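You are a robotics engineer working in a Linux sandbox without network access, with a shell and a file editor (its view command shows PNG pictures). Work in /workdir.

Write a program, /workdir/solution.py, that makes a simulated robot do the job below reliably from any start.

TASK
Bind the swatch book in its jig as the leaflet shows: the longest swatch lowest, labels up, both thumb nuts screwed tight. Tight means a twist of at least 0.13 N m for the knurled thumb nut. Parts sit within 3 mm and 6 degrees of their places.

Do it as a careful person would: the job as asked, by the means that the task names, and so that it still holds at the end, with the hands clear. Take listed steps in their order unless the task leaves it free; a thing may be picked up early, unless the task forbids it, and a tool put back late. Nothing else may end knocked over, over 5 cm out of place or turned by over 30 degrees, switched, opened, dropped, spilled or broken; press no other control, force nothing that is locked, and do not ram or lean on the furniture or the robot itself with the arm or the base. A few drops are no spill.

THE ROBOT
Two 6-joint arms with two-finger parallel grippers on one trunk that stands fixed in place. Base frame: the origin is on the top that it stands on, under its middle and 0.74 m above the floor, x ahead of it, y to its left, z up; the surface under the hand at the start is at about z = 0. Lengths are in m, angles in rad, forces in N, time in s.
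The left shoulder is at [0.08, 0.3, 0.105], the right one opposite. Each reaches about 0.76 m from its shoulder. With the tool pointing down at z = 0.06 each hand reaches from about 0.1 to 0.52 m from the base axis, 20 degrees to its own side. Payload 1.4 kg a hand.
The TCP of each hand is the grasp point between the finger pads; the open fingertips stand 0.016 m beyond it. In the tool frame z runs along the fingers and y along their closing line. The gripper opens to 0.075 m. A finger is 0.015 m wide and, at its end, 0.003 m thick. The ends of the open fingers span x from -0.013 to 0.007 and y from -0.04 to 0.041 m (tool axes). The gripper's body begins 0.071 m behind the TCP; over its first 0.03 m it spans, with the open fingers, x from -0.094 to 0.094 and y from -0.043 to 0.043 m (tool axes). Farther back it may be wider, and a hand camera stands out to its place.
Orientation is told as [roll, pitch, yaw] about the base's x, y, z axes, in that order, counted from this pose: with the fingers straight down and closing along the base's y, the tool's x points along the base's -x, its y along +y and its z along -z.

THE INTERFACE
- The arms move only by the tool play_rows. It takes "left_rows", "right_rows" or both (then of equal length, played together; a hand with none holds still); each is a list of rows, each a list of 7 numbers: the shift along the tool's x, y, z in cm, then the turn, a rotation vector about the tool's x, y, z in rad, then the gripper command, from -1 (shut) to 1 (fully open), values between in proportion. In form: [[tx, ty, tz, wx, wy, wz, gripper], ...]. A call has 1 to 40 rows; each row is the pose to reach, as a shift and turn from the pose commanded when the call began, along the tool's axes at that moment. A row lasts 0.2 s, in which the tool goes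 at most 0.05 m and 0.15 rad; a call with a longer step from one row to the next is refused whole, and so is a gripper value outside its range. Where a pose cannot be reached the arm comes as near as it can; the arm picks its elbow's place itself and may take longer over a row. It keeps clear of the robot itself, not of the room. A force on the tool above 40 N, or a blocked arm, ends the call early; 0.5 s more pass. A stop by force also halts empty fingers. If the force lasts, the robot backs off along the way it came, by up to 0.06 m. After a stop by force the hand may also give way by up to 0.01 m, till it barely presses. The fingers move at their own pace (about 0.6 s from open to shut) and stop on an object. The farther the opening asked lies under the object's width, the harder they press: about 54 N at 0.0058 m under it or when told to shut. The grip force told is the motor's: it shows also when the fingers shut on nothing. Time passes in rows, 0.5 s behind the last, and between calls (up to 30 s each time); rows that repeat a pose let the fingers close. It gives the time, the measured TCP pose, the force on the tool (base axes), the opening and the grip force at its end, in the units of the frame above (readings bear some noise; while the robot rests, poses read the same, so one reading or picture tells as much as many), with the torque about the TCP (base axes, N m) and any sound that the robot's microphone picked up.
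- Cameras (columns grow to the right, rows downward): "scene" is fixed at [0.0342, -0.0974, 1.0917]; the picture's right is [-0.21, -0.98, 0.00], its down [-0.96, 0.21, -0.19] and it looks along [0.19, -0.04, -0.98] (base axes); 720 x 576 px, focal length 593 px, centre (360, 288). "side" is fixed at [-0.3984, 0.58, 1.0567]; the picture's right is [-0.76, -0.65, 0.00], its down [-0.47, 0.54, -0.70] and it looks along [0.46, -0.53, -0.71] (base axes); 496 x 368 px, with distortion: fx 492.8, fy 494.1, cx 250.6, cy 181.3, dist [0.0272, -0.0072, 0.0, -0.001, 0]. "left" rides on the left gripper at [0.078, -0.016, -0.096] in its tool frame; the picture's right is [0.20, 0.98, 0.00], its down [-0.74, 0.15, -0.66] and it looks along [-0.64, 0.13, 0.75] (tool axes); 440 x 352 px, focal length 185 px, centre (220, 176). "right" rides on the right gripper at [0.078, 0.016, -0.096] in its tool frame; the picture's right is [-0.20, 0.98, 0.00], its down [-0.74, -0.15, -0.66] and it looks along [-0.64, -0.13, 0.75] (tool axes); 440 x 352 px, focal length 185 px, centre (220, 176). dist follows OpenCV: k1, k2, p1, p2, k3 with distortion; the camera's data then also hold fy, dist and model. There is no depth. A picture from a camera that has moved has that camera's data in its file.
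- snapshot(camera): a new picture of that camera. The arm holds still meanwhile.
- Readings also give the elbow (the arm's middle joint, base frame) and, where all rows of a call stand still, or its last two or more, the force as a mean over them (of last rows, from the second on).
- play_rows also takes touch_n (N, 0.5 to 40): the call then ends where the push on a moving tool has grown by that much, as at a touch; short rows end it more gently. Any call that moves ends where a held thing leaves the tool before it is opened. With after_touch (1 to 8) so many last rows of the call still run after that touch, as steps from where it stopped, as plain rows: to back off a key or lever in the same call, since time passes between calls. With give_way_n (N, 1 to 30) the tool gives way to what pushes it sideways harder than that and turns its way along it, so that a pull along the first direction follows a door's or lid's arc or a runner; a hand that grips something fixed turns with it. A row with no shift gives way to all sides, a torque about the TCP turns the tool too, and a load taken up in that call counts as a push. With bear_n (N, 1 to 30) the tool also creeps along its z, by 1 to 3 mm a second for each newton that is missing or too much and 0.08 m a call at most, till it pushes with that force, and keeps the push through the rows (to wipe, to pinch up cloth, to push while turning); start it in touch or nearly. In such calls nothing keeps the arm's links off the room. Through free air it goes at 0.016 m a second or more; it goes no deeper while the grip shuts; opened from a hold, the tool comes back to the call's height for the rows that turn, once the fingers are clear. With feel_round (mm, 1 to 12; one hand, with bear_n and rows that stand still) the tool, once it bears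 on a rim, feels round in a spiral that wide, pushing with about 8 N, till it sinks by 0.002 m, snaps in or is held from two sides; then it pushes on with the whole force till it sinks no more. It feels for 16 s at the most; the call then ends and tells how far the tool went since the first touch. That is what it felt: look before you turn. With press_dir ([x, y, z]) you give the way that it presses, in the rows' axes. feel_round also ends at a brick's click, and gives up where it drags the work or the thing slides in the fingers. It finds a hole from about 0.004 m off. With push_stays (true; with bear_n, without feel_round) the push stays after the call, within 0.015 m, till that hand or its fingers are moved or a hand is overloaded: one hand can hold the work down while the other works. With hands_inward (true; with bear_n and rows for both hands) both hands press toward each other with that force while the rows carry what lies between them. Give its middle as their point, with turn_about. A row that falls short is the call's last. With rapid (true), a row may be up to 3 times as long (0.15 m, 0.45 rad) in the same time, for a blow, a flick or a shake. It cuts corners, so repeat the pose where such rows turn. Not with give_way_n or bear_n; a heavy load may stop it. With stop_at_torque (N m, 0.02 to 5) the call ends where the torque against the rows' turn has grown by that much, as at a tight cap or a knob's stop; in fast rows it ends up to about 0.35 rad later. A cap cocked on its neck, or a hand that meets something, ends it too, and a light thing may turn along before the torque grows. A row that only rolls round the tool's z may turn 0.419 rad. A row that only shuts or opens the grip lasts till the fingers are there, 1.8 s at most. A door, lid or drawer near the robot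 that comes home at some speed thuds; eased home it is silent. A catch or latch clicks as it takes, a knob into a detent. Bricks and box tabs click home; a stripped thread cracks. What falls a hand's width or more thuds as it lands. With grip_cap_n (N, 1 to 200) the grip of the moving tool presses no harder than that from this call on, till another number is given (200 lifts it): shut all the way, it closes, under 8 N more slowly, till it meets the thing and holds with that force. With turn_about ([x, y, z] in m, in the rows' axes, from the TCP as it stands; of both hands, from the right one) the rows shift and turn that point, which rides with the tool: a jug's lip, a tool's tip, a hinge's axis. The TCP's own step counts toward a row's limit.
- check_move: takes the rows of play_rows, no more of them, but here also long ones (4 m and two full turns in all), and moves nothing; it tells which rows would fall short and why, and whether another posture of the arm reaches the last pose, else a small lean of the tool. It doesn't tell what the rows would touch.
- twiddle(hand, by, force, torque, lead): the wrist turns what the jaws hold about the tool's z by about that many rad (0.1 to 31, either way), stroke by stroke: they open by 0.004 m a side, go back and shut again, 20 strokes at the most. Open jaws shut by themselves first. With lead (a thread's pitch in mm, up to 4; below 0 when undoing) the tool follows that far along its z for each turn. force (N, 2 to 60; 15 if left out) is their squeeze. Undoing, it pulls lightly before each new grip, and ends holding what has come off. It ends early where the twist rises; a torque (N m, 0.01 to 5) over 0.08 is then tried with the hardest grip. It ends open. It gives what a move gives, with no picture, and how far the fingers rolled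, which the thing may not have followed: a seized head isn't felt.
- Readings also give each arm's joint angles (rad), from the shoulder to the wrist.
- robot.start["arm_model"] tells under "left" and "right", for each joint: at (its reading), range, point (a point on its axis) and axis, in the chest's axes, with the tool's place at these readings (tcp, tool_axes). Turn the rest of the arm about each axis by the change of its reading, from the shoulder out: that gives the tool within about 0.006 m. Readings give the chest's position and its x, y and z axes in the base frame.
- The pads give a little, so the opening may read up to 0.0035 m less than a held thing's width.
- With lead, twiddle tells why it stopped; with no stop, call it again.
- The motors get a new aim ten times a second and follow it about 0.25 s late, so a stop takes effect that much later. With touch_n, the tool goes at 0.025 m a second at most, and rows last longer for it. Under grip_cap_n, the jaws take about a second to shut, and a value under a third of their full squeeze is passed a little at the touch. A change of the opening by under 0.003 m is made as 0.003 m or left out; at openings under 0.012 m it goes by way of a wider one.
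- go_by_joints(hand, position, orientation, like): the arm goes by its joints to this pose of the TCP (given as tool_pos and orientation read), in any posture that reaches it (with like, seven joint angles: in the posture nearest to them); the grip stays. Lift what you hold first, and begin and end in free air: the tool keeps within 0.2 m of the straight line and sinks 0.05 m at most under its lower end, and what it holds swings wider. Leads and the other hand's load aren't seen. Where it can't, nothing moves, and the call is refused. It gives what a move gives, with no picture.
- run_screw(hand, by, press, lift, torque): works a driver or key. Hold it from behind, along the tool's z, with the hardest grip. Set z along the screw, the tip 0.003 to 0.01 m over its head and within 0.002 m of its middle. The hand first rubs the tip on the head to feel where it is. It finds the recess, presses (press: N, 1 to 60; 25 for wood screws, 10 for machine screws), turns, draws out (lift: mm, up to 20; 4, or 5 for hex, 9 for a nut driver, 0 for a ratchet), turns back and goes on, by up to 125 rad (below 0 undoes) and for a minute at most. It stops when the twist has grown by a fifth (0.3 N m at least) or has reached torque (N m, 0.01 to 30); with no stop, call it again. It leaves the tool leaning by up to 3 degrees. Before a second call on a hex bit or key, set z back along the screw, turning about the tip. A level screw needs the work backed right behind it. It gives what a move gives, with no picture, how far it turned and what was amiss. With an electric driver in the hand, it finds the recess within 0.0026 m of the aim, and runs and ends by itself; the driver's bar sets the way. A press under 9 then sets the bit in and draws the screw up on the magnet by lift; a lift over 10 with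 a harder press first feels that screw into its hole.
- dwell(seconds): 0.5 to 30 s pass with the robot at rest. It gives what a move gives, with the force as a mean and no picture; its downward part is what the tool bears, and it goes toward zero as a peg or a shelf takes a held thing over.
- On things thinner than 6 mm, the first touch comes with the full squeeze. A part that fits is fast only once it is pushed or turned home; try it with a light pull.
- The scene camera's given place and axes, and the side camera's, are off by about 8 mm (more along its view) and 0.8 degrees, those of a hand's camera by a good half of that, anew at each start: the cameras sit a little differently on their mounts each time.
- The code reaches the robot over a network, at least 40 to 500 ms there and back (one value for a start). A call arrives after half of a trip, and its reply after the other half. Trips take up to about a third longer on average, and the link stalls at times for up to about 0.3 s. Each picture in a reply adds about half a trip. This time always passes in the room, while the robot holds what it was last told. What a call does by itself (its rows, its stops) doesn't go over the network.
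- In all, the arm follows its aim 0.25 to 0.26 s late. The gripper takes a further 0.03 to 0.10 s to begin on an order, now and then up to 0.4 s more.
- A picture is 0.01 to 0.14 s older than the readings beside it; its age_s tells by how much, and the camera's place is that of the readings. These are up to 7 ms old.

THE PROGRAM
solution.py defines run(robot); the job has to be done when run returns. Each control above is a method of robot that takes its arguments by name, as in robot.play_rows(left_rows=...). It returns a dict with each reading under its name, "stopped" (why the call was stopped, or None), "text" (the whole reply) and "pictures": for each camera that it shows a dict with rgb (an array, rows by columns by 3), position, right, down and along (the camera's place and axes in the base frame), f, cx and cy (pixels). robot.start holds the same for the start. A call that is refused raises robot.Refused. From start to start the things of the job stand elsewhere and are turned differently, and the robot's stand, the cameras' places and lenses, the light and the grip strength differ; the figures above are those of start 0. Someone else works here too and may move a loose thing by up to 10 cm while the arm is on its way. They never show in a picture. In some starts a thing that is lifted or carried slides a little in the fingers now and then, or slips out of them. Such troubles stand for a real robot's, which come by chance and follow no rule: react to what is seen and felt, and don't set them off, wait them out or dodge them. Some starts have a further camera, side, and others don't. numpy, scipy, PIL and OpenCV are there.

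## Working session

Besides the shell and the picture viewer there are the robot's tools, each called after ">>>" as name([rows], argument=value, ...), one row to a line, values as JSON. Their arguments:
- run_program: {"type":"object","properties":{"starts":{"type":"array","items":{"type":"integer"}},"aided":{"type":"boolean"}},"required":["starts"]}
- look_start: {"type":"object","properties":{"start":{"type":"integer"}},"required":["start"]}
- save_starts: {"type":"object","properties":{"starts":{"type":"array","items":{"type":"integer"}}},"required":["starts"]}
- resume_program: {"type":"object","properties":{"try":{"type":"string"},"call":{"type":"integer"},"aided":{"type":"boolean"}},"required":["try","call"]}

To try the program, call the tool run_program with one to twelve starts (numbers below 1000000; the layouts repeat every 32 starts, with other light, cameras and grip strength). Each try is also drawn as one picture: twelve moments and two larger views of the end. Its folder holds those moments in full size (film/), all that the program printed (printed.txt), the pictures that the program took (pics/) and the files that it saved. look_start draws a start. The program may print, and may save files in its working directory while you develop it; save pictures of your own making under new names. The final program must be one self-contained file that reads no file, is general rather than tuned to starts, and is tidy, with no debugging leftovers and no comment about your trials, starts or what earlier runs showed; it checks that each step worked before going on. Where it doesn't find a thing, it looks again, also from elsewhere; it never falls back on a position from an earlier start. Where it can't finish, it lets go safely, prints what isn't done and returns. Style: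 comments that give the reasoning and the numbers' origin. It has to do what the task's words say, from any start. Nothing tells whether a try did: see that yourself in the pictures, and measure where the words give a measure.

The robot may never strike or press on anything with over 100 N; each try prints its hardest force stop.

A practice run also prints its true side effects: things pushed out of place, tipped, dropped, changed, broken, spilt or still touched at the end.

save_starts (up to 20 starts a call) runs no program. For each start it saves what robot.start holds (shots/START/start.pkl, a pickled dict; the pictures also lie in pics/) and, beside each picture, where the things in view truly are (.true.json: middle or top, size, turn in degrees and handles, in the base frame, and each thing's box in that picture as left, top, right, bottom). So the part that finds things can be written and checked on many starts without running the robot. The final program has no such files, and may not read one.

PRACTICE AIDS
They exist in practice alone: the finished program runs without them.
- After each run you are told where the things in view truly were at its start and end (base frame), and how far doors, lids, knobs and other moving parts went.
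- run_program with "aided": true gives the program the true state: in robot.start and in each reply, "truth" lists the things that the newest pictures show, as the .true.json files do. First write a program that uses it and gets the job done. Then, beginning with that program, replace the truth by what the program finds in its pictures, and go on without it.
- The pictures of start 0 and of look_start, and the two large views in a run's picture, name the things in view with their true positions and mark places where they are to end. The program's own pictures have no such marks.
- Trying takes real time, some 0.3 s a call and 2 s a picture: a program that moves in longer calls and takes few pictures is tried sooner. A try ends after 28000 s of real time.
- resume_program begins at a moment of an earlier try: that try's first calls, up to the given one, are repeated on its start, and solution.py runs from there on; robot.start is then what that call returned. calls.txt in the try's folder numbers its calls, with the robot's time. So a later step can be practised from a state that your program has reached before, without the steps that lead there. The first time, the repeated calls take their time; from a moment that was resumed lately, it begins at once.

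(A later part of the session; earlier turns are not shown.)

```bash
cd /workdir && cat src/base.py src/view.py src/parts.py
```

```text
from collections import namedtuple
from contextlib import suppress
from copy import copy
from math import acos, asin, atan2, cos, hypot, pi, radians, sin

import cv2
import numpy as np
from scipy.spatial.transform import Rotation


def rot_x(a):
    c, s = cos(a), sin(a)
    return np.array([[1, 0, 0], [0, c, -s], [0, s, c]])


def rot_y(a):
    c, s = cos(a), sin(a)
    return np.array([[c, 0, s], [0, 1, 0], [-s, 0, c]])


def rot_z(a):
    c, s = cos(a), sin(a)
    return np.array([[c, -s, 0], [s, c, 0], [0, 0, 1]])


def rot(vector):
    return cv2.Rodrigues(np.asarray(vector, float))[0]


def rotvec(R):
    return Rotation.from_matrix(R).as_rotvec()


def pose(R=None, p=(0, 0, 0)):
    T = np.eye(4)
    if R is not None:
        T[:3, :3] = R
    T[:3, 3] = p
    return T


def flat(x, y, z, yaw=0.0):
    return pose(rot_z(yaw), (x, y, z))


def inv(T):
    return pose(T[:3, :3].T, -T[:3, :3].T @ T[:3, 3])


def apply(T, points):
    return np.asarray(points, float) @ T[:3, :3].T + T[:3, 3]


def moved(T, d):
    """T shifted by d[:3] and turned about its own origin by d[3:], both in the outer axes."""
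    return pose(rot(d[3:]) @ T[:3, :3], T[:3, 3] + d[:3])


def raised(T, dz):
    return pose(T[:3, :3], T[:3, 3] + [0, 0, dz])


def difference(A, B):
    """The d for which moved(B, d) is A."""
    return np.r_[A[:3, 3] - B[:3, 3], rotvec(A[:3, :3] @ B[:3, :3].T)]


def yaw_of(T):
    return atan2(T[1, 0], T[0, 0])


def wrap(a):
    return (a + pi) % (2 * pi) - pi


DOWN = np.diag([-1.0, 1.0, -1.0])
FLANGE = np.array([[0, 0, 1.0], [0, 1, 0], [-1, 0, 0]])
UPPER, FORE, BEND, LINK = 264.0, hypot(245, 60), atan2(60, 245), 74.0
TCP = np.array([44.0, 0.0, 166.3])
LOW = np.array([-2.58, -1.536, -1.536, -1.536, -1.536, -2.059])
HIGH = np.array([2.58, 2.059, 1.483, 1.536, 1.536, 2.059])


def chain(side, q):
    """Axis and place of each joint, and the tool's pose."""
    R = rot_z(q[0])
    axes, places = [R[:, 2], R[:, 1], R[:, 1], R[:, 1]], [np.array([60.0, 300.0 * side, 105.0])]
    places.append(places[-1] + 20 * R[:, 0])
    R = R @ rot_y(q[1])
    places.append(places[-1] + UPPER * R[:, 2])
    R = R @ rot_y(q[2])
    places.append(places[-1] + R @ [245.0, 0.0, 60.0])
    R = R @ rot_y(q[3])
    places += [places[-1] + LINK * R[:, 0]] * 2
    axes.append(R[:, 2])
    R = R @ rot_z(q[4]) @ rot_x(q[5])
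    axes.append(R[:, 0])
    R = R @ FLANGE
    return np.array(axes), np.array(places), pose(R, places[-1] + R @ TCP)


def forward(side, q):
    return chain(side, q)[2]


def inverse(side, T):
    """Joint angles for a tool pose, elbow up, ranges not checked; None if it is too far."""
    R = T[:3, :3]
    w = T[:3, 3] - R @ TCP - [60, 300 * side, 105]
    q0 = atan2(w[1], w[0])
    L = rot_z(-q0) @ R @ FLANGE.T
    pitch = atan2(-L[2, 0], L[0, 0])
    r, z = hypot(w[0], w[1]) - 20 - LINK * cos(pitch), w[2] + LINK * sin(pitch)
    d = hypot(r, z)
    if not 50 < d < UPPER + FORE - 1:
        return None
    up = atan2(z, r) + acos((UPPER ** 2 + d * d - FORE ** 2) / (2 * UPPER * d))
    q1 = pi / 2 - up
    q2 = BEND - atan2(z - UPPER * sin(up), r - UPPER * cos(up)) - q1
    return np.array([q0, q1, q2, pitch - q1 - q2, asin(np.clip(L[1, 0], -1, 1)), atan2(-L[1, 2], L[1, 1])])


def margin(q):
    """How far the joints are from the ends of their ranges."""
    return -1.0 if q is None else min((q - LOW).min(), (HIGH - q).min())


class View:
    """A picture with its camera, as an ideal pinhole."""

    def __init__(self, picture, greys):
        self.focal = np.array([picture['f'], picture.get('fy') or picture['f']])
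        self.centre = np.array([picture['cx'], picture['cy']]) - 0.5
        self.rgb = np.asarray(picture['rgb'], np.float32)
        self.hidden = np.zeros(self.rgb.shape[:2], np.uint8)
        self.K = np.array([[self.focal[0], 0, self.centre[0]], [0, self.focal[1], self.centre[1]], [0, 0, 1]])
        if np.any(picture.get('dist')):
            lens = np.array(picture['dist'], float)
            self.rgb = cv2.undistort(self.rgb, self.K, lens)
            self.hidden = (cv2.undistort(self.hidden + 255, self.K, lens) < 255).astype(np.uint8)
        self.hidden[:3] = self.hidden[-3:] = self.hidden[:, :3] = self.hidden[:, -3:] = 1
        axes = np.array([picture['right'], picture['down'], picture['along']]).T
        self.T = pose(Rotation.from_matrix(axes).as_matrix(), 1e3 * np.array(picture['position']))
        # The grey table is the white balance. It fills most of the pixels that are about as bright and as tinted as
        # it was in this camera's earlier pictures.
        greys += [] if greys else [self.table_colour()]
        pixels = self.rgb[::3, ::3].reshape(-1, 3)
        shares = pixels / np.median(greys, axis=0)
        grey = (shares.min(1) > 0.75 * shares.max(1)) & (shares.max(1) > 0.55)
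        if grey.mean() > 0.1:
            greys.append(np.median(pixels[grey], axis=0))
        # Tints: brightness, red against green and green against blue, as logarithms taken against the table.
        logs = np.log(cv2.GaussianBlur(self.rgb, (0, 0), 0.6) / np.median(greys, axis=0) + 0.08)
        self.tints = (logs @ np.array([[1 / 3, 1, 0], [1 / 3, -1, 1], [1 / 3, 0, -1]])).astype(np.float32)
        self.maps = {}
        self.trace = []  # dev

    def table_colour(self):
        """The commonest hue among the brighter half of the places where the table should show."""
        uv = self.pixel(apply(inv(self.T), at_height(grid(range(100, 600, 8), range(-560, 561, 8)), 0)))
        pixels = self.sample(uv[self.shows(uv)]) + 1
        pixels = pixels[pixels.sum(1) >= 0.6 * np.percentile(pixels.sum(1), 80)]
        hues = np.diff(np.log(pixels), axis=1)
        alike = np.abs(hues[::len(hues) // 200 + 1, None] - hues).max(2) < 0.04
        return np.median(pixels[alike[alike.sum(1).argmax()]], axis=0)

    def pixel(self, points):
        """Where points in the camera's frame show."""
        return points[..., :2] / np.maximum(points[..., 2:], 1.0) * self.focal + self.centre

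    def shows(self, uv):
        h, w = self.hidden.shape
        return self.hidden[np.clip(uv[..., 1], 0, h - 1).astype(int), np.clip(uv[..., 0], 0, w - 1).astype(int)] == 0

    def sample(self, uv):
        return lookup(self.rgb, uv)

    def likeness(self, colours, shade):
        """Per pixel, near 1 for one of these tints. Shade and sheen thin a colour, so strong ones get more room."""
        key = (*colours, shade)
        if key not in self.maps:
            distance = np.inf
            for mean in np.array(colours, np.float32):
                spread = np.array([shade, 0.05 + 0.17 * abs(mean[1:]).max(), 0.06 + 0.2 * abs(mean[2])], np.float32)
                distance = np.minimum(distance, (((self.tints - mean) / spread) ** 2).sum(2))
            self.maps[key] = 1 / (1 + (distance / 4) ** 2)
        return self.maps[key]

    def busy(self):
        """Per pixel, 1 within about 25 mm of a change of tint and 0 on the bare table."""
        if 'busy' not in self.maps:
            size = 2 * int(25 * self.focal[0] / max(self.T[2, 3], 100)) + 1
            window = np.ones((size, size), np.uint8)
            self.maps['busy'] = ((cv2.dilate(self.tints, window) - cv2.erode(self.tints, window)).max(2) > 0.2).astype(np.float32)
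        return self.maps['busy']

    def hide(self, T, points, grow=2):
        """Marks what a convex thing at the pose T (camera frame) covers."""
        X = apply(T, points)
        if X[:, 2].max() < 10:
            return
        # Corners behind the lens are drawn forward along the thing till they are in front of it.
        front, behind = X[X[:, 2] >= 10], X[X[:, 2] < 10]
        cuts = [a + (b - a) * (a[2] - 10) / (a[2] - b[2]) for a in front for b in behind]
        hull = cv2.convexHull(np.round(self.pixel(np.array([*front, *cuts]))).astype(np.int32))
        cv2.fillConvexPoly(self.hidden, hull, 1)
        cv2.polylines(self.hidden, [hull], True, 1, 2 * grow + 1)


def lookup(image, uv):
    """Bilinear samples of an image, for an array of places of any shape."""
    count = np.size(uv) // 2
    # OpenCV takes fewer than 32767 places to a row.
    places = np.zeros((count // 1024 + 1, 1024, 2), np.float32)
    places.reshape(-1, 2)[:count] = np.reshape(uv, (-1, 2))
    values = cv2.remap(image, places, None, cv2.INTER_LINEAR, borderMode=cv2.BORDER_REPLICATE)
    return values.reshape((-1,) + image.shape[2:])[:count].reshape(np.shape(uv)[:-1] + image.shape[2:])


def find_edges(view, uv, normal, reach):
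    """Offset of the colour step next to each point, along its normal, its strength and its bright side."""
    steps = np.arange(-reach - 2.5, reach + 2.6, 0.5)
    line = uv[:, None] + steps[:, None] * normal[:, None]
    along = normal[:, None, ::-1] * [-0.7, 0.7]
    profile = (view.sample(line - along) + view.sample(line) + view.sample(line + along)) / 3
    slope = np.linalg.norm(profile[:, 4:] - profile[:, :-4], axis=2)
    peak = (slope[:, 1:-1] >= slope[:, :-2]) & (slope[:, 1:-1] >= slope[:, 2:])
    # Among clear steps the nearest one wins, so that a stronger step further off does not capture the point.
    merit = peak * slope[:, 1:-1] / (slope[:, 1:-1] + 40) * np.exp(-0.5 * (steps[3:-3] / reach) ** 2)
    rows, best = np.arange(len(uv)), merit.argmax(1)
    strength = slope[rows, best + 1] * (merit.max(1) > 0)
    # Lenses blur in linear light, so the step's middle is found there.
    window = np.clip(best[:, None] + np.arange(-2, 9), 0, len(steps) - 1)
    light = (profile[rows[:, None], window] / 255) ** 2.2
    before, after = light[:, :2].mean(1), light[:, -2:].mean(1)
    level = (light * ((after - before) / (after + before + 0.004) ** 2)[:, None]).sum(2)
    rise = level[:, 2:] - level[:, :-2]
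    rise = np.maximum(rise - 0.35 * rise.max(1, keepdims=True), 0) + 1e-12
    bright = np.tanh(4 * (after - before).sum(1) / (after + before + 0.004).sum(1))
    return (rise * steps[window][:, 1:-1]).sum(1) / rise.sum(1), strength, bright


def nominal_mount(side):
    along = np.array([-0.6428, 0.1332 * side, 0.7544])
    right = np.array([along[1], -along[0], 0]) / hypot(*along[:2])
    return pose(Rotation.from_matrix(np.array([right, np.cross(along, right), along]).T).as_matrix(), (78.2, -16.2 * side, -96.5))


# ---------------------------------------------------------------------------------------------- parts
# A part's frame has its origin on its underside midway between the two holes, and x towards the binding end.
HOLES = np.array([[-22.5, 0.0], [22.5, 0.0]])
POST_TOP = 49.6
JIG_TOP, FENCE, PIN_TOP, REST_TOP = 10.0, 5.8, 10.0, 12.0
BOOK_IN_JIG = flat(41.5, 0, JIG_TOP)
WHITE, NAVY, WOOD = [(0.2, 0.01, 0.0)], [(-0.66, -0.03, -0.24)], [(-0.08, 0.19, 0.29)]
BRASS = [(-0.58, 0.25, 0.97), (-0.15, 0.13, 0.75), (0.2, 0.0, 0.47)]


def box_rim(x0, x1, half, step):
    """Points round a rectangle, each with its outward normal: x, y, nx, ny."""
    corners = np.array([[x0, -half], [x1, -half], [x1, half], [x0, half], [x0, -half]], float)
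    return np.vstack([line_rim(a, b, step) for a, b in zip(corners, corners[1:])])


def line_rim(a, b, step):
    length = np.linalg.norm(b - a)
    way = (b - a) / length
    at = np.linspace(2.5, length - 2.5, max(int(length / step), 3))
    return np.c_[a + at[:, None] * way, np.tile([way[1], -way[0]], (len(at), 1))]


def circle_rim(x, y, radius, count):
    a = np.arange(count) * 2 * pi / count
    return np.c_[x + radius * np.cos(a), y + radius * np.sin(a), np.cos(a), np.sin(a)]


def at_height(xy, z):
    return np.c_[np.asarray(xy, float)[:, :2], np.broadcast_to(z, len(xy))]


def grid(xs, ys):
    return np.array([(x, y) for x in xs for y in ys], float)


class Part:
    """A flat part with two holes. Subclasses change the outline and the marks."""

    two_ended, turns, freedom = True, (0, pi), np.ones(6)
    # The angle by which a part that lies the wrong way up has to be tipped before it topples.
    tip = 0.0

    def __init__(self, name, x0, x1, width, thick, colours, shade=0.28):
        self.name, self.x0, self.x1, self.half, self.thick = name, x0, x1, width / 2, thick
        self.upright, self.widths = self, (width,)
        self.colours, self.shade = colours, shade
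        # A part as grey as the table is told from it by its edges and holes alone.
        self.pale = colours[0][0] > -0.5 and np.abs(colours[0][1:]).max() < 0.1
        self.rim = box_rim(x0, x1, self.half, 4.0)
        self.bores, self.rings = [circle_rim(x, y, 3.6, 16) for x, y in HOLES], []
        self.face = grid(np.linspace(x0 + 20, x1 - 5, 8), np.array([-0.6, -0.3, 0.3, 0.6]) * self.half)
        self.spots = HOLES
        self.marks, self.print = [], None
        self.grips, self.reach_below = (0, -12, -30, -50), 1.5
        self.guides = at_height(HOLES, 0)

    def __eq__(self, other):
        """A part stays the same part whichever way up it lies."""
        return isinstance(other, Part) and self.name == other.name

    def __hash__(self):
        return hash(self.name)

    def face_down(self):
        """The card on its face. It is taken by one end and stood on the other; it topples from 3 degrees past upright."""
        card = copy(self)
        card.tip, card.marks, card.grips = radians(98), [], (self.x0 + 6, self.x1 - 6) + self.grips
        return card

    def covers(self, T, points, room):
        """Which of the points lie over or under the part at the pose T."""
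        x, y, _ = apply(inv(T), points).T
        return (x > self.x0 - room) & (x < self.x1 + room) & (np.abs(y) < self.half + room)

    def corners(self, top=None):
        xy = grid((self.x0, self.x1), (-self.half, self.half))
        return np.vstack([at_height(xy, 0), at_height(xy, top or self.thick)])

    def hulls(self):
        return [self.corners()]

    def probes(self, poses, gap):
        """Points just inside the rim, just outside it, and on the face: where the colours are read."""
        rim = self.rim[::max(len(self.rim) // 36, 1)]
        return [at_height(xy, self.thick) for xy in (rim[:, :2] - gap * rim[:, 2:], rim[:, :2] + gap * rim[:, 2:], self.face)]

    def outline(self, eye):
        """Edge points, their directions and, where a side wall shows, the wall's upper edge."""
        def facing(rim):
            sight = eye[:2] - rim[:, :2]
            return (sight * rim[:, 2:]).sum(1) / np.hypot(*sight.T)

        # Seen at a slant a hole is a lens between its near upper and its far lower rim; the lens's corners are left out.
        walled = np.vstack([self.rim] + [(bore * [1, 1, -1, -1])[np.abs(facing(bore)) > 0.5] for bore in self.bores])
        rim = np.vstack([walled] + self.rings)
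        upper = at_height(rim, self.thick)
        points = upper.copy()
        points[:len(walled)][facing(walled) > 0, 2] = 0
        return points, np.c_[-rim[:, 3], rim[:, 2], np.zeros(len(rim))], upper


class Swatch(Part):
    def __init__(self, name, length, colour, shade=0.28):
        super().__init__(name + ' swatch', 35.5 - length, 35.5, 54, 4, [colour], shade)
< truncated lines 354-395 >
..., 0.7, 4):
                points.append((x + 1.9 * cos(a), y + 1.9 * sin(a), POST_TOP))
                ways.append((-sin(a), cos(a), 0))
        return np.array(points), np.array(ways, float), np.array(points)


class Board(Part):
    def __init__(self):
        super().__init__('back board', -142.5, 59.5, 60, 3.6, NAVY)
        self.spots = np.array([[49.5, 0.0]])
        self.bores = [circle_rim(*self.spots[0], 4.0, 16)]
        self.marks = [(at_height(HOLES, 46), BRASS)]
        self.grips, self.reach_below = (-40, -20, -60, -5, -78), 1.2
        self.guides = at_height(grid((-130, 49.5), (0,)), 0)

    def hulls(self):
        return [self.corners()] + [np.array([(x + dx, y + dy, z) for dx, dy in grid((-3, 3), (-3, 3)) for z in (0, POST_TOP)])
                                   for x, y in HOLES]

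    def outline(self, eye):
        return [np.vstack(both) for both in zip(super().outline(eye), Posts(self.thick).outline(eye))]


class Nut(Part):
    # No picture tells how it is turned, and hardly how it is tilted, so these angles are kept fixed.
    two_ended, turns, freedom = False, np.arange(12) * pi / 6, np.repeat((1, 0.001), 3)

    def __init__(self, name):
        # Under the hand its bright top mirrors the black gripper and turns brown.
        super().__init__(name, -9.85, 9.85, 19.7, 13, BRASS + [(-1.2, 0.24, 0.9), (-1.7, 0.25, 0.78)], 0.3)
        self.rim, self.bores, self.spots = circle_rim(0, 0, 9.85, 28), [], np.zeros((0, 2))
        self.face = np.vstack([circle_rim(0, 0, 5.5, 8)[:, :2], [[0, 0]]])
        self.grips, self.reach_below, self.guides = (0,), -4.0, np.zeros((1, 3))

    def face_down(self):
        """The nut with its bore up. By its proportions it topples on to its side from 57 degrees."""
        nut = copy(self)
        nut.tip = radians(72)
        return nut

    def probes(self, poses, gap):
        # It is nearly as tall as it is wide: its outline runs along the near lower rim and the far upper one.
        eyes = -np.einsum('nji,nj->ni', poses[:, :3, :2], poses[:, :3, 3])
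        up = np.sign(self.half - eyes @ self.rim[:, 2:].T)[..., None] * [0, 0, 1]
        # Its knurled wall is dark, so the inner points keep well away from the outline.
        return [at_height(self.rim[:, 2:] * (self.half + step), self.thick / 2) + up * (self.thick / 2 + step)
                for step in (-min(1.8 * gap, 5.5), gap / 2 + 1.5)] + [at_height(self.face, self.thick / 2)]

    def outline(self, eye):
        points, ways, _ = super().outline(eye)
        # Both rims are chamfered.
        points[:, 2] = np.clip(points[:, 2], 0.7, self.thick - 0.7)
        return points, ways, points


class NutOnSide(Part):
    """A nut that lies on its knurl, with its bore towards x. It topples on to that face from 33 degrees."""

    two_ended, turns, freedom, tip = False, np.arange(4) * pi / 2, np.array([1, 1, 1, 0.001, 0.001, 1]), radians(60)

    def __init__(self, nut):
        super().__init__(nut.name, -nut.thick / 2, nut.thick / 2, 2 * nut.half, 2 * nut.half, nut.colours, nut.shade)
        self.upright, self.widths, self.face, self.spots = nut, (2 * nut.half, nut.thick), nut.face, nut.spots
        self.grips, self.reach_below, self.guides = (0,), -5.0, nut.guides

    def probes(self, poses, gap):
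        return [points + [0, 0, self.half - self.x1] for points in self.upright.probes(poses, gap)]

    def outline(self, eye):
        # A point of a rim is on the outline where just one of the face and the knurl beside it is in sight.
        middle, radial = np.array([0, 0, self.half]), at_height(circle_rim(0, 0, 1, 20), 0)[:, [2, 0, 1]]
        sight = eye - middle
        knurl = radial @ sight > self.half
        ends = [(self.x1 - 0.7) * end * np.eye(3)[0] + self.half * radial[knurl != (end * sight[0] > self.x1)] for end in (1, -1)]
        angles = atan2(sight[2], sight[1]) + np.array([-1, 1]) * acos(min(self.half / hypot(*sight[1:]), 1))
        lines = np.array([(x, self.half * cos(a), self.half * sin(a)) for a in angles for x in np.linspace(-4.5, 4.5, 5)])
        points = np.vstack(ends + [lines]) + middle
        return points, np.vstack([np.cross([1, 0, 0], np.vstack(ends)) / self.half, np.tile([1, 0, 0], (len(lines), 1))]), points


class Jig(Part):
    """Its frame has its origin under its middle, and x towards the pin."""

    two_ended = False

    def __init__(self):
        super().__init__('jig', -120.65, 120.65, 103.3, JIG_TOP, WOOD)
        self.spots = grid((-111.1, 111.1), (-45.2, 45.2))
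        self.bores, self.rings = [], [circle_rim(x, y, 4.2, 12) for x, y in self.spots]
        self.face = grid(np.linspace(-100, 100, 12), (-44, 44))


class Leaflet(Part):
    """An A3 sheet on a slant. Its frame has its origin on the middle of its lower edge, and x up the sheet."""

    two_ended = False
    SLANT = pose(rot_y(-radians(59.2)), (0, 0, 2))

    def __init__(self):
        super().__init__('leaflet', 0, 297, 420, 0.5, WHITE)
        self.bores, self.spots = [], np.zeros((0, 2))
        self.face = self.rim[:, :2] - 4 * self.rim[:, 2:]


class Fingers:
    """The outline of the two fingers in the tool's frame."""

    # x, distance outwards from the pad, z: from the far foot of the pad over the tip to the back of the finger.
    LINE = np.array([[-44.6, 1.6, -29.8], [-6.1, -0.4, 13.6], [6.6, 0.1, 15.8],
                     [6.6, 3.0, 14.4], [6.9, 7.5, -12.2], [7.0, 21.4, -45.8]])
    HULL = np.vstack([LINE, [[-70, 0, -58], [8, -0.5, -60], [8, 25, -54], [8, 23, -75]]])

    def __init__(self, opening):
        self.opening = opening

    def both(self, points):
        return [points * [1, side, 1] + [0, side * self.opening / 2, 0] for side in (1, -1)]

    def outline(self, eye=None):
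        points, ways = [], []
        for line, side in zip(self.both(self.LINE), (1, -1)):
            for a, b, count in zip(line, line[1:], (14, 3, 1, 6, 12)):
                points.append(a + np.linspace(0, 1, count + 2)[1:-1, None] * (b - a))
                ways.append(np.tile(side * (b - a) / np.linalg.norm(b - a), (count, 1)))
        return np.vstack(points), np.vstack(ways), np.vstack(points)


SWATCHES = [Swatch('black', 172, (-0.87, 0.02, -0.04)), Swatch('blue', 160, (-0.42, -0.26, -0.52)),
            Swatch('green', 148, (-0.58, -0.53, 0.35)), Swatch('red', 136, (-0.58, 0.94, -0.1)),
            Swatch('orange', 124, (-0.35, 0.53, 0.6)), Swatch('yellow', 112, (-0.25, 0.14, 0.97)),
            Swatch('pink', 100, (0.02, 0.35, -0.16)), Swatch('white', 88, WHITE[0], 0.2)]
BOARD, POSTS, HEADER, STRIP, JIG, LEAFLET = Board(), Posts(0), Header(), Strip(), Jig(), Leaflet()
NUTS = [Nut('first thumb nut'), Nut('second thumb nut')]
STACK = SWATCHES + [HEADER, STRIP]
# Strong colours are found first and then left out, so that they can't be taken for the dull ones.
SEARCH_ORDER = SWATCHES[1:7] + [BOARD, SWATCHES[0], SWATCHES[7], HEADER, STRIP] + NUTS


# ---------------------------------------------------------------------------------------------- finding
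def score(view, part, poses, gap=3.0):
    """How well the part fits the picture at each pose (camera frame): 0 to 1."""
    def seen(points):
        x, y, z = np.moveaxis(points, -1, 0).astype(np.float32)
        u, v, depth = (row[:, :1] * x + row[:, 1:2] * y + row[:, 2:3] * z + row[:, 3:] for row in projection)
        uv = cv2.merge([u / np.maximum(depth, 1), v / np.maximum(depth, 1)])
        return uv, cv2.remap(view.hidden, uv, None, cv2.INTER_NEAREST, borderValue=1) == 0

    def contrast(a, b):
        d = cv2.transform(np.square(lookup(view.tints, a) - lookup(view.tints, b)), np.ones((1, 3)))
        return d / (d + 0.1 ** 2)

    def mean(values, ok, doubt, unseen):
        return ((values * ok).sum(1) + doubt * unseen) / (ok.sum(1) + doubt)

    projection = np.einsum('ij,njk->ink', view.K, poses[:, :3]).astype(np.float32)
    like = view.likeness(part.colours, part.shade)
    (inner, ok_inner), (outer, ok_outer), (face, ok_face) = map(seen, part.probes(poses, gap))
    edge = lookup(like, inner) * contrast(inner, outer)
    if not part.pale:
        edge *= 1 - 0.7 * lookup(like, outer)
    total = 0.55 * mean(edge, ok_inner & ok_outer, 0.15 * edge.shape[1], 0.2)
    total += 0.25 * mean(lookup(like, face), ok_face, 1, 0.2)
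    weight = 0.8
    if len(part.spots):
        spot, ok_spot = seen(at_height(part.spots, part.thick))
        beside = [contrast(spot, seen(at_height(part.spots + way, part.thick))[0]) for way in ([-7, 0], [0, -6], [0, 6])]
        share = 0.35 if part.pale else 0.15
        total += share * mean(np.min(beside, axis=0), ok_spot, 0.2, 0.4)
        weight += share
    for points, colour in part.marks:
        mark, ok_mark = seen(points)
        total += 0.12 * mean(lookup(view.likeness(colour, 0.45), mark), ok_mark, 0.2, 0.4)
        weight += 0.12
    return total / weight


def shaken(poses, steps):
    """Poses moved by steps along and about their own axes."""
    D = np.tile(np.eye(4), (len(steps), 1, 1))
    D[:, :3, :3] = Rotation.from_rotvec(steps[:, 3:]).as_matrix()
    D[:, :3, 3] = steps[:, :3]
    return poses @ D


def climb(view, part, poses, spread, rounds=12, tries=40):
    """Improves each pose by ever smaller random steps; returns scores and poses, best first."""
    rng = np.random.default_rng(0)
    for k in range(rounds):
        steps = rng.normal(size=(len(poses), tries, 6)) * spread * 0.8 ** k * rng.uniform(0.2, 1, (len(poses), tries, 1))
        steps[:, 0] = 0
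        trial = shaken(np.repeat(poses, tries, 0), steps.reshape(-1, 6))
        scores = score(view, part, trial, 4.0 if k < rounds // 3 else 2.5).reshape(len(poses), tries)
        poses = trial[scores.argmax(1) + tries * np.arange(len(poses))]
    order = np.argsort(-scores.max(1))
    return scores.max(1)[order], poses[order]


def search(view, camera, part, z, around=None, radius=None, yaws=None, loose=False):
    """Looks for a part lying at about height z; returns (score, pose in the base frame) of the best places."""
    step = 4.0 if part.half < 12 else 7.0
    if around is None:
        middles = grid(np.arange(-40, 760, step), np.arange(-800, 800, step))
    else:
        middles = grid(np.arange(-radius, radius + 1, step), np.arange(-radius, radius + 1, step))
        middles = middles[np.hypot(*middles.T) <= radius] + around[:2]
    to_camera = inv(camera)
    # A place is worth a try if the colour there is right, or if it is out of sight and the rest may show.
    ring = middles[:, None] + circle_rim(0, 0, 0.5 * part.half, 6)[:, :2]
    uv = view.pixel(apply(to_camera, np.dstack([ring, np.full(ring.shape[:2], z + part.thick)])))
    ok = view.shows(uv)
    keep = (np.where(ok, lookup(view.likeness(part.colours, part.shade), uv), 0.5 * (around is not None)).mean(1) > 0.3)
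    if part.pale:
        keep &= np.where(ok, lookup(view.busy(), uv), 1).mean(1) > 0.5
    middles = middles[keep]
    if yaws is None:
        yaws = [0.0] if part in NUTS else np.arange(0, pi, min(0.26, 16 / (part.x1 - part.x0)))
        ends = (0, pi) if part.two_ended else (0,)
    else:
        ends = (0,)
    if not len(middles):
        return []
    from_middle = flat(-(part.x0 + part.x1) / 2, 0, 0)
    scores, turns = np.zeros(len(middles)), np.zeros(len(middles))
    for yaw in yaws:
        for first in range(0, len(middles), 4000):
            some = slice(first, first + 4000)
            poses = np.tile(flat(0, 0, z, yaw), (len(middles[some]), 1, 1))
            poses[:, :2, 3] = middles[some]
            trial = score(view, part, to_camera @ poses @ from_middle, step * 0.7)
            turns[some] = np.where(trial > scores[some], yaw, turns[some])
            scores[some] = np.maximum(trial, scores[some])
    starts = []
    while len(starts) < 14 * len(ends) and scores.max() > 0.1:
        k = scores.argmax()
        starts += [to_camera @ flat(*middles[k], z, turns[k] + end) @ from_middle for end in ends]
        scores[np.hypot(*(middles - middles[k]).T) < 1.6 * step] = 0
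    if not starts:
        return []
    tilt = 0.1 if loose else 0.0
    scores, poses = climb(view, part, np.array(starts), np.array([5, 5, 60 * tilt, tilt, tilt, 0.1 * (len(part.spots) > 0)]))
    return [(s, camera @ T) for s, T in zip(scores, poses)]


class Fit:
    """Moves the pose T (camera frame) till the shape's outline lies on the picture's edges.

    It holds the pose, the information H and the gradient g that the edges give there, and how well they agree."""

    def __init__(self, view, shape, T, prior, covariance, reaches=(4, 3, 2, 1.5)):
        self.agree = 0.0
        # A seventh unknown is how far blur and sharpening shift every edge to its bright side: about 0.2 px.
        stiffness = np.pad(np.linalg.inv(covariance), (0, 1))
        bias = 0.0
        for reach in reaches:
            points, ways, upper = shape.outline(inv(T)[:3, 3])
            X = apply(T, points)
            uv = view.pixel(X)
            ok = view.shows(uv) & (X[:, 2] > 20)
            if ok.sum() < 10:
                return
            points, uv = points[ok], uv[ok]
            tangent = view.pixel(X[ok] + 0.1 * ways[ok] @ T[:3, :3].T) - uv
            normal = tangent[:, ::-1] * [-1, 1] / (np.linalg.norm(tangent, axis=1, keepdims=True) + 1e-9)
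            offset, strength, bright = find_edges(view, uv, normal, reach)
            # A side wall a pixel or two wide blurs into the edge, and a faint edge is noisy.
            wall = np.abs(((view.pixel(apply(T, upper[ok])) - uv) * normal).sum(1))
            sigma = np.sqrt(0.25 ** 2 + (0.5 * np.minimum(wall, 2)) ** 2 + (5 / (strength + 1e-3)) ** 2)
            found = uv + offset[:, None] * normal
            for _ in range(3):
                X = apply(T, points)
                miss = ((view.pixel(X) - found) * normal).sum(1) + bias * bright
                pull = normal * view.focal / X[:, 2:]
                pull = np.c_[pull, -(pull * X[:, :2]).sum(1) / X[:, 2]]
                J = np.c_[pull, np.cross(X - T[:3, 3], pull), bright]
                weight = 1 / sigma ** 2 / (1 + (miss / (sigma * reach / 1.5)) ** 2) ** 2
                H, g = J.T @ (J * weight[:, None]), -J.T @ (weight * miss)
                H[6, 6] += 0.2 ** -2
                g[6] -= bias * 0.2 ** -2
                step = np.linalg.solve(H + stiffness, g + stiffness @ np.r_[difference(prior, T), 0])
                T, bias, g = moved(T, step[:6]), bias + step[6], g - H @ step
        self.T, self.H, self.g = T, H[:6, :6] - np.outer(H[6, :6], H[6, :6]) / H[6, 6], g[:6] - H[6, :6] * g[6] / H[6, 6]
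        # Edges along and across the part are counted apart: a card slid lengthwise still fits its long sides.
        good = (np.abs(miss) < 0.4 + 1.2 * np.minimum(sigma, 1)) & (strength > 8)
        shares = np.c_[ways[ok, 1] ** 2, 1 - ways[ok, 1] ** 2]
        self.agree = ((good @ shares + 3 * good.mean()) / (shares.sum(0) + 3)).min()
        view.trace.append((shape, view.pixel(apply(T, points)), good, miss, bias, points))  # dev
```

```bash
cd /workdir && sed -n 95,155p src/parts.py; cat src/belief.py src/arm.py
```

```text
        # Seen at a slant a hole is a lens between its near upper and its far lower rim; the lens's corners are left out.
        walled = np.vstack([self.rim] + [(bore * [1, 1, -1, -1])[np.abs(facing(bore)) > 0.5] for bore in self.bores])
        rim = np.vstack([walled] + self.rings)
        upper = at_height(rim, self.thick)
        points = upper.copy()
        points[:len(walled)][facing(walled) > 0, 2] = 0
        return points, np.c_[-rim[:, 3], rim[:, 2], np.zeros(len(rim))], upper


class Swatch(Part):
    def __init__(self, name, length, colour, shade=0.28):
        super().__init__(name + ' swatch', 35.5 - length, 35.5, 54, 4, [colour], shade)
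        self.marks = [(at_height(grid((self.x0 + 4, self.x0 + 10), (-20, -12, -4)), 4), WHITE)]
        # Points on the label, the way from there to the plain face, and the share of them that has to stand out.
        self.print = grid(self.x0 + np.arange(4.5, 8), np.arange(-20, -1)), (10, 0), 0.1 if self.pale else 0.5


class Header(Part):
    two_ended = False

    def __init__(self):
        super().__init__('header card', -35.5, 35.5, 56, 3, NAVY)
        self.grips = (0, -12, 12)
        self.face = np.vstack([grid(np.linspace(-12, 12, 5), (-6, 0, 6)), grid((-31, 31), np.linspace(-22, 22, 5))])
        # Of its two lines of print only the one at -y is long enough to reach these ends.
        self.print, self.print_ends = [(grid(xs, (-21, -19, -17)), (0, 9), 0.3)
                                       for xs in (range(-18, 19), (-24.5, -23.5, 24, 25))]


class Strip(Part):
    two_ended = False

    def __init__(self):
        super().__init__('binding strip', -34, 34, 18, 4, [(-0.1, 0.02, 0.0)], 0.5)
        self.grips = (0,)
        self.face = grid(np.linspace(-15, 15, 6), (-4, 0, 4))


class Posts(Part):
    """The board's brass posts, whose tips stay in sight when the swatches hide the board."""

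    def __init__(self, foot):
        super().__init__('back board', -25, 25, 5, POST_TOP, BRASS)
        self.foot = foot

    def outline(self, eye):
        points, ways = [], []
        for x, y in HOLES:
            away = atan2(y - eye[1], x - eye[0])
            for a in (away + pi / 2, away - pi / 2):
                for z in np.linspace(self.foot + 3, POST_TOP - 1.5, 6):
                    points.append((x + 2.5 * cos(a), y + 2.5 * sin(a), z))
                    ways.append((0, 0, 1))
            for a in away + np.linspace(-0.7, 0.7, 4):
                points.append((x + 1.9 * cos(a), y + 1.9 * sin(a), POST_TOP))
                ways.append((-sin(a), cos(a), 0))
        return np.array(points), np.array(ways, float), np.array(points)


class Board(Part):


# ---------------------------------------------------------------------------------------------- estimation
class Belief:
    """One Kalman filter over all that is uncertain: the arms' errors, the cameras' places and the parts' poses.

    Entries are poses (errors as in moved) or plain vectors. As they share one covariance, a close look at one
    part also corrects the arm, the scene camera and every part that only the scene camera has seen."""

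    def __init__(self):
        self.mean, self.place, self.P = {}, {}, np.zeros((0, 0))

    def __getitem__(self, name):
        return self.mean[name]

    def restart(self, name, mean, sigma):
        if name not in self.place:
            self.place[name] = np.arange(len(self.P), len(self.P) + len(sigma))
            self.P = np.pad(self.P, (0, len(sigma)))
        self.mean[name] = mean
        self.loosen(name, sigma, 0.0)

    def loosen(self, name, sigma, keep=1.0):
        at = self.place[name]
        self.P[at] *= np.reshape(keep, (-1, 1))
        self.P[:, at] *= keep
        self.P[at, at] += np.square(sigma)

    @staticmethod
    def _changed(mean, error):
        return moved(mean, error) if mean.ndim == 2 else mean + error

    def _slope(self, predict, names):
        value, columns = predict(), []
        for name in names:
            mean = self.mean[name]
            for step in 1e-4 * np.eye(len(self.place[name])):
                self.mean[name] = self._changed(mean, step)
                other = predict()
                turn = other[:3, :3] @ value[:3, :3].T
                columns.append([*(other[:3, 3] - value[:3, 3]), *((turn - turn.T)[[2, 0, 1], [1, 2, 0]] / 2)])
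            self.mean[name] = mean
        return value, np.array(columns).T / 1e-4, np.concatenate([self.place[name] for name in names])

    def spread(self, predict, names):
        """The pose that predict() makes of the named entries, and its covariance."""
        value, J, at = self._slope(predict, names)
        return value, J @ self.P[np.ix_(at, at)] @ J.T

    def learn(self, predict, names, fit, gate=35):
        """Takes in that predict() was measured by the fit, unless its chi squared is beyond the gate."""
        noise = np.linalg.inv(fit.H + np.diag(sigmas(300, 300, 3, 3) ** -2.0))
        # Neighbouring edge points share their errors, so the fit is trusted less than it claims.
        seen, extra, noise = fit.T, noise @ fit.g, 2 * noise + np.diag(sigmas(0.12, 0.2, 0.002, 0.0015) ** 2)
        before, error = dict(self.mean), np.zeros(len(self.P))
        for _ in range(3):
            value, J, at = self._slope(predict, names)
            innovation = difference(seen, value) + extra + J @ error[at]
            inverse_s = np.linalg.inv(J @ self.P[np.ix_(at, at)] @ J.T + noise)
            gain = self.P[:, at] @ J.T @ inverse_s
            error = gain @ innovation
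            self.mean = {name: self._changed(mean, error[self.place[name]]) for name, mean in before.items()}
            if np.abs(extra - innovation)[3:].max() < 0.015:
                break
        self.surprise = innovation @ inverse_s @ innovation  # dev
        if innovation @ inverse_s @ innovation > gate:
            self.mean = before
            return False
        self.P -= gain @ J @ self.P[at]
        self.P = (self.P + self.P.T) / 2
        return True


def sigmas(xy, z, tilt, yaw):
    return np.array([xy, xy, z, tilt, tilt, yaw])


# ---------------------------------------------------------------------------------------------- the arms
class Trouble(Exception):
    """A step went wrong in a way that another try may mend."""


SHOULDER = np.eye(6)[1]


def gravity(axes, places, T):
    """Weight's torque on each joint in N m, from rough link masses: it only has to vary as the true one does."""
    middles = np.array([(places[1] + places[2]) / 2, (places[2] + places[3]) / 2, (places[3] + places[4]) / 2,
                        places[4] + 20 * T[:3, 2], places[4] + T[:3, :3] @ [10, 0, 80]])
    carried = np.triu(np.ones((6, 5)), -1) * [1.4, 1.0, 0.45, 0.4, 0.7]
    lever = carried @ middles - carried.sum(1, keepdims=True) * places
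    return 9.81e-3 * (axes[:, 1] * lever[:, 0] - axes[:, 0] * lever[:, 1])


class Arm:
    """One arm, moved joint by joint, with what is known of its friction and of the errors in its readings."""

    JITTER = np.array([0.5, 0.5, 0.6, 0.7, 0.8, 1.2]) * 1e-3

    def __init__(self, robot, belief, name):
        self.robot, self.belief, self.name = robot, belief, name
        self.side = 1 if name == 'left' else -1
        self.names = self.errors, self.jitter, self.mount = [name + what for what in (' arm', ' jitter', ' camera')]
        # Six errors of the arm's foot, then for each joint its zero, its give under load and half its backlash.
        belief.restart(self.errors, np.r_[np.zeros(18), np.full(6, -0.002)], np.r_[
            5, 5, 5, 0.007, 0.007, 0.001, 0.02, 0.02, 0.02, 0.03, 0.03, 0.06,
            1e-5, 0.001, 0.002, 0.01, 0.01, 0.01, np.full(6, 0.0015)])
        belief.restart(self.jitter, np.zeros(6), self.JITTER)
        belief.restart(self.mount, nominal_mount(self.side), sigmas(4.5, 4.5, 0.006, 0.006))
        # How far each joint's aim has to lead it, downwards and upwards, before friction lets it move.
        self.band = np.outer((-1, 1), (0.009, 0.017, 0.015, 0.02, 0.02, 0.018))
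        self.kick = np.full((2, 6), 0.03)
        self.lean, self.greys, self.grip = np.zeros(6), [], 1.0
        self.q, self.aim, self.held, self.parked = None, None, None, False
        self.read(robot.start)

    def read(self, reply):
        # The joints read to 0.5 mrad, the tool's pose to 0.1 mm and 0.9 mrad: least squares takes the best of both.
        r, side = reply[self.name + '_joint angles'], self.side
        q = np.array([-side * r[0], r[1], r[3] - pi / 2, r[4], side * (r[5] - pi / 2), -side * r[6]])
        turn = Rotation.from_euler('xyz', reply[self.name + '_orientation']).as_matrix()
        axes, places, T = chain(side, q)
        scale = 1 / sigmas(0.1, 0.1, 0.0009, 0.0009)
        J = np.c_[np.cross(axes, T[:3, 3] - places), axes] * scale
        off = difference(pose(turn @ DOWN, 1e3 * np.array(reply[self.name + '_tool_pos'])), T) * scale
        q = q + np.linalg.solve(J @ J.T + np.eye(6) / 0.0005 ** 2, J @ off)
        if self.q is not None:
            self.lean = self.lean_at(q)
            step = np.abs(q - self.q)
            keep = np.exp(-step.max() / 0.15 - step / 0.05)
            self.belief.mean[self.jitter] = self.belief[self.jitter] * keep
            self.belief.loosen(self.jitter, self.JITTER * np.sqrt(1 - keep ** 2), keep)
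        self.q, self.reply, self.opening = q, reply, 1e3 * reply[self.name + '_opening']

    def backlash(self):
        return np.clip(-self.belief[self.errors][18:], 0.001, 0.006)

    def lean_at(self, q):
        """On which flank of its backlash each joint lies (-1 to 1) after a move to q."""
        return np.clip(self.lean + (q - self.q) / self.backlash(), -1, 1)

    def tool(self, q=None, lean=None):
        """Where the tool truly is at these joint readings."""
        q = self.q if q is None else q
        lean = self.lean if lean is None else lean
        errors = self.belief[self.errors]
        give = errors[12:18] * gravity(*chain(self.side, q))
        T = forward(self.side, q + errors[6:12] + give + errors[18:] * lean + self.belief[self.jitter])
        foot = flat(60, 300 * self.side, 0)
        return moved(foot, errors[:6]) @ inv(foot) @ T

    def camera(self):
        return self.tool() @ self.belief[self.mount]

    def solve(self, T, rounds=3):
        """The joint readings at which the tool is truly at T, or None."""
        ideal = inverse(self.side, T)
        if ideal is None:
            return None
        q = ideal - self.belief[self.errors][6:12]
        for _ in range(rounds):
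            now = inverse(self.side, self.tool(q))
            if now is None:
                return None
            q = q + ideal - now
        return q

    def sunk(self, q, depth):
        """q with the shoulder alone turned so that the fingertips go down by depth."""
        for _ in range(4):
            _, places, T = chain(self.side, q)
            lever = (apply(T, [0, 0, 15]) - places[1])[:2] @ [cos(q[0]), sin(q[0])]
            q = q + SHOULDER * depth / 4 / max(lever, 60)
        return q

    def doubt(self, q):
        """Standard deviation of the tool's height at q."""
        return self.belief.spread(lambda: self.tool(q), [self.errors])[1][2, 2] ** 0.5

    def unsure(self):
        """Three standard deviations of the wrist's zeros: a pose planned now may need that much more range."""
        return 3 * np.sqrt(np.diag(self.belief.P)[self.belief.place[self.errors][9:11]].max())

    def play(self, aims, **options):
        """Plays aims for the joints as rows; tells whether the robot took them all in full."""
        whole = True
        for first in range(0, len(aims), 40):
            some = [np.clip(aim, LOW + 0.005, HIGH - 0.005) for aim in aims[first:first + 40]]
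            steps = [inv(forward(self.side, self.aim)) @ forward(self.side, aim) for aim in some]
            rows = [[*(D[:3, 3] / 10).tolist(), *rotvec(D[:3, :3]).tolist(), self.grip] for D in steps]
            try:
                reply = self.robot.play_rows(**{self.name + '_rows': rows}, **options)
            except self.robot.Refused as refusal:
                raise Trouble(f'the {self.name} arm refused a move: {refusal}') from None
            self.read(reply)
            self.aim = some[-1]
            if reply['stopped'] or 'out of reach' in reply['text']:
                whole, short = False, np.abs(self.aim - self.q).max()
                note('SHORT', self.name, short, reply['text'][:150], level=0)  # dev
                self.anchor()
                if reply['stopped'] or short > 0.15:
                    raise Trouble(f'the {self.name} arm was stopped: {reply["stopped"] or "out of reach"}')
        return whole

    def anchor(self):
        """Rows count from the commanded pose, which no reading tells: a move by joints to a known pose fixes it."""
        self.aim = self.q
        T = forward(self.side, self.q)
        with suppress(self.robot.Refused):
            self.read(self.robot.go_by_joints(
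                hand=self.name, position=(T[:3, 3] / 1e3).tolist(), like=list(self.reply[self.name + '_joint angles']),
                orientation=Rotation.from_matrix(T[:3, :3] @ DOWN).as_euler('xyz').tolist()))

    def go(self, q, pace=1.0, touching=False, middle=None):
        """Moves all joints evenly to the readings q, or in a bow through the readings middle.

        Each aim leads by the joint's friction, so that the joint gets there."""
        before = self.q
        way = np.sign(q - before) * (np.abs(q - before) > 0.001)
        lead = np.select([way < 0, way > 0], self.band, self.band.mean(0))
        first, last = before + 0.8 * lead + 0.2 * self.band.mean(0), np.where(way, q, before) + lead
        bow = 0 if middle is None else middle - (before + q) / 2
        whole = self.play(self.ramp(self.aim, first, 1.5) + self.ramp(first, last, pace, bow) + [last])
        note('   go', (q - before) * 1e3, 'miss', (self.q - q) * 1e3, 'lead', lead * 1e3, level=2)  # dev
        # After a wide swing the joints coast, and where they stop tells little.
        if whole and not touching and np.abs(q - before).max() < 0.8:
            self.learn_friction(self.q - before, way)

    def learn_friction(self, came, asked):
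        """A joint that has moved, asked or not, rests at the end of its band; one that stuck has not yet got there."""
        lag, way = self.aim - self.q, np.where(np.abs(came) > 0.005, np.sign(came), asked)
        for joint in np.flatnonzero(way):
            end, band = int(way[joint] > 0), self.band[:, joint]
            band[end] += (0.7 if came[joint] * way[joint] > 0.0015 else 1.0) * (np.clip(lag[joint], -0.05, 0.05) - band[end])
            band[1 - end] = band[end] - way[joint] * np.clip(band[1] - band[0], 0.012, 0.075)

    def follow(self, path):
        """Plays a path of readings, a row each. Each aim leads in the way that its joint is going just then."""
        lead = self.band.mean(0) + np.diff(self.band, axis=0) / 2 * np.tanh(np.gradient(path, axis=0) / 0.0005)
        self.play(self.ramp(self.aim, path[0] + lead[0], 1.5) + list((path + lead)[1:]))

    def nudge(self, step):
        """Turns joints by a few mrad. Under a steady aim they stick and then jump by 7 to 10 mrad, but a kick of one
        row from the middle of the friction band moves them by 0.45 of what it has beyond a threshold."""
        before, way, end = self.q, np.sign(step), ((step > 0).astype(int), np.arange(6))
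        rest = before + self.band.mean(0)
        kick = way * (self.kick[end] + np.abs(step) / 0.45)
        if self.play([rest, rest + kick / max(np.linalg.norm(kick) / 0.13, 1), rest]):
            self.learn_friction((self.q - before) * (way == 0), np.zeros(6))
        short = np.abs(step) - (self.q - before) * way
        note('   nudge', step[3:] * 1e3, 'came', (self.q - before) * 1e3, 'kick', self.kick[end][3:] * 1e3, level=2)  # dev
        self.kick[end] = np.clip(self.kick[end] + np.abs(way) * np.clip(1.4 * short, -0.008, 0.008), 0.01, 0.06)

    def shake(self):
        """Swings the wrist in small loops while the arm bears down as it does. A part that has caught on the chamfer
        of a post or the edge of a fence then slides home, from up to 1.5 mm off."""
        rest = np.r_[self.aim[:3], self.q[3:] + self.band[:, 3:].mean(0)]
        size = (self.band[1, 3:] - self.band[0, 3:]) / 2 + (0.035, 0.05, 0.025)
        self.play([rest] + [rest + np.r_[0, 0, 0, size * (cos(a), sin(a), cos(1.5 * a))] for a in np.arange(1, 13) * pi / 3] + [rest])

    def ramp(self, a, b, pace, bow=0):
        """Aims from a to b that start and end softly; at pace 1.5 the fastest row is just inside 50 mm and 0.15 rad."""
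        poses = [forward(self.side, q) for q in np.linspace(a, b, 9)]
        steps = np.array([difference(A, B) for A, B in zip(poses, poses[1:])])
        size = 8 * max(np.linalg.norm(steps[:, :3], axis=1).max() / 30, np.linalg.norm(steps[:, 3:], axis=1).max() / 0.09)
        count = int(size * pi / 2 / pace) + 1
        shares = (1 - np.cos(pi * np.arange(1, count + 1) / count)) / 2
        return [a + (b - a) * share + 4 * bow * share * (1 - share) for share in shares]

    def open(self, width):
        self.grip = float(np.clip(width / 37.5 - 1, -1, 1))
        self.play([self.aim] * 2)

    def shut(self, force):
        self.grip = -1.0
        self.play([self.aim] * 4, grip_cap_n=force)

    def polar(self, bearing, radius, z, pitch):
        q = inverse(self.side, pose(rot_y(pitch) @ DOWN, (60 + radius, 300 * self.side, z)))
        return np.r_[bearing, q[1:]]

    def tucked(self, bearing):
        """Drawn in over its foot, the arm can swing round inside the table's edges and above all that lies on it."""
        return self.polar(bearing, 190, 160, -0.1)

    def view(self):
        """A new picture from the hand, with the fingers and the gripper's body marked as hidden."""
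        view = View(self.robot.snapshot(camera=self.name)['pictures'][self.name], self.greys)
        T = inv(self.belief[self.mount])
        for hull in Fingers(self.opening).both(Fingers.HULL):
            view.hide(T, hull)
        view.hidden[int(view.pixel(apply(T, [7, 0, -58]))[1]):] = 1
        keep_view(view)  # dev
        return view

    def find_fingers(self):
        """The fingers' outline tells where the camera sits on the hand."""
        view = View(self.robot.snapshot(camera=self.name)['pictures'][self.name], self.greys)
        fingers = Fingers(self.opening)

        def predict():
            return inv(self.belief[self.mount])

        T, S = self.belief.spread(predict, [self.mount])
        points, ways, _ = fingers.outline()
        X = apply(T, points)
        tangent = view.pixel(X + 0.1 * ways @ T[:3, :3].T) - view.pixel(X)
        normal = 2.5 * tangent[:, ::-1] * [-1, 1] / np.linalg.norm(tangent, axis=1, keepdims=True)
        shifts = np.mgrid[-14:15:1.4, -14:15:1.4, -16:17:2.0].reshape(3, -1).T
        uv = view.pixel(X + shifts[:, None])
        dark = view.likeness([(-0.9, 0, 0)], 0.4)
        shift = shifts[np.abs((lookup(dark, uv + normal) - lookup(dark, uv - normal)).sum(1)).argmax()]
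        fit = Fit(view, fingers, moved(T, np.r_[shift, 0, 0, 0]), T, S)
        keep_view(view); note('fingers', self.name, fit.agree)  # dev
        return fit.agree > 0.7 and self.belief.learn(predict, [self.mount], fit)
```

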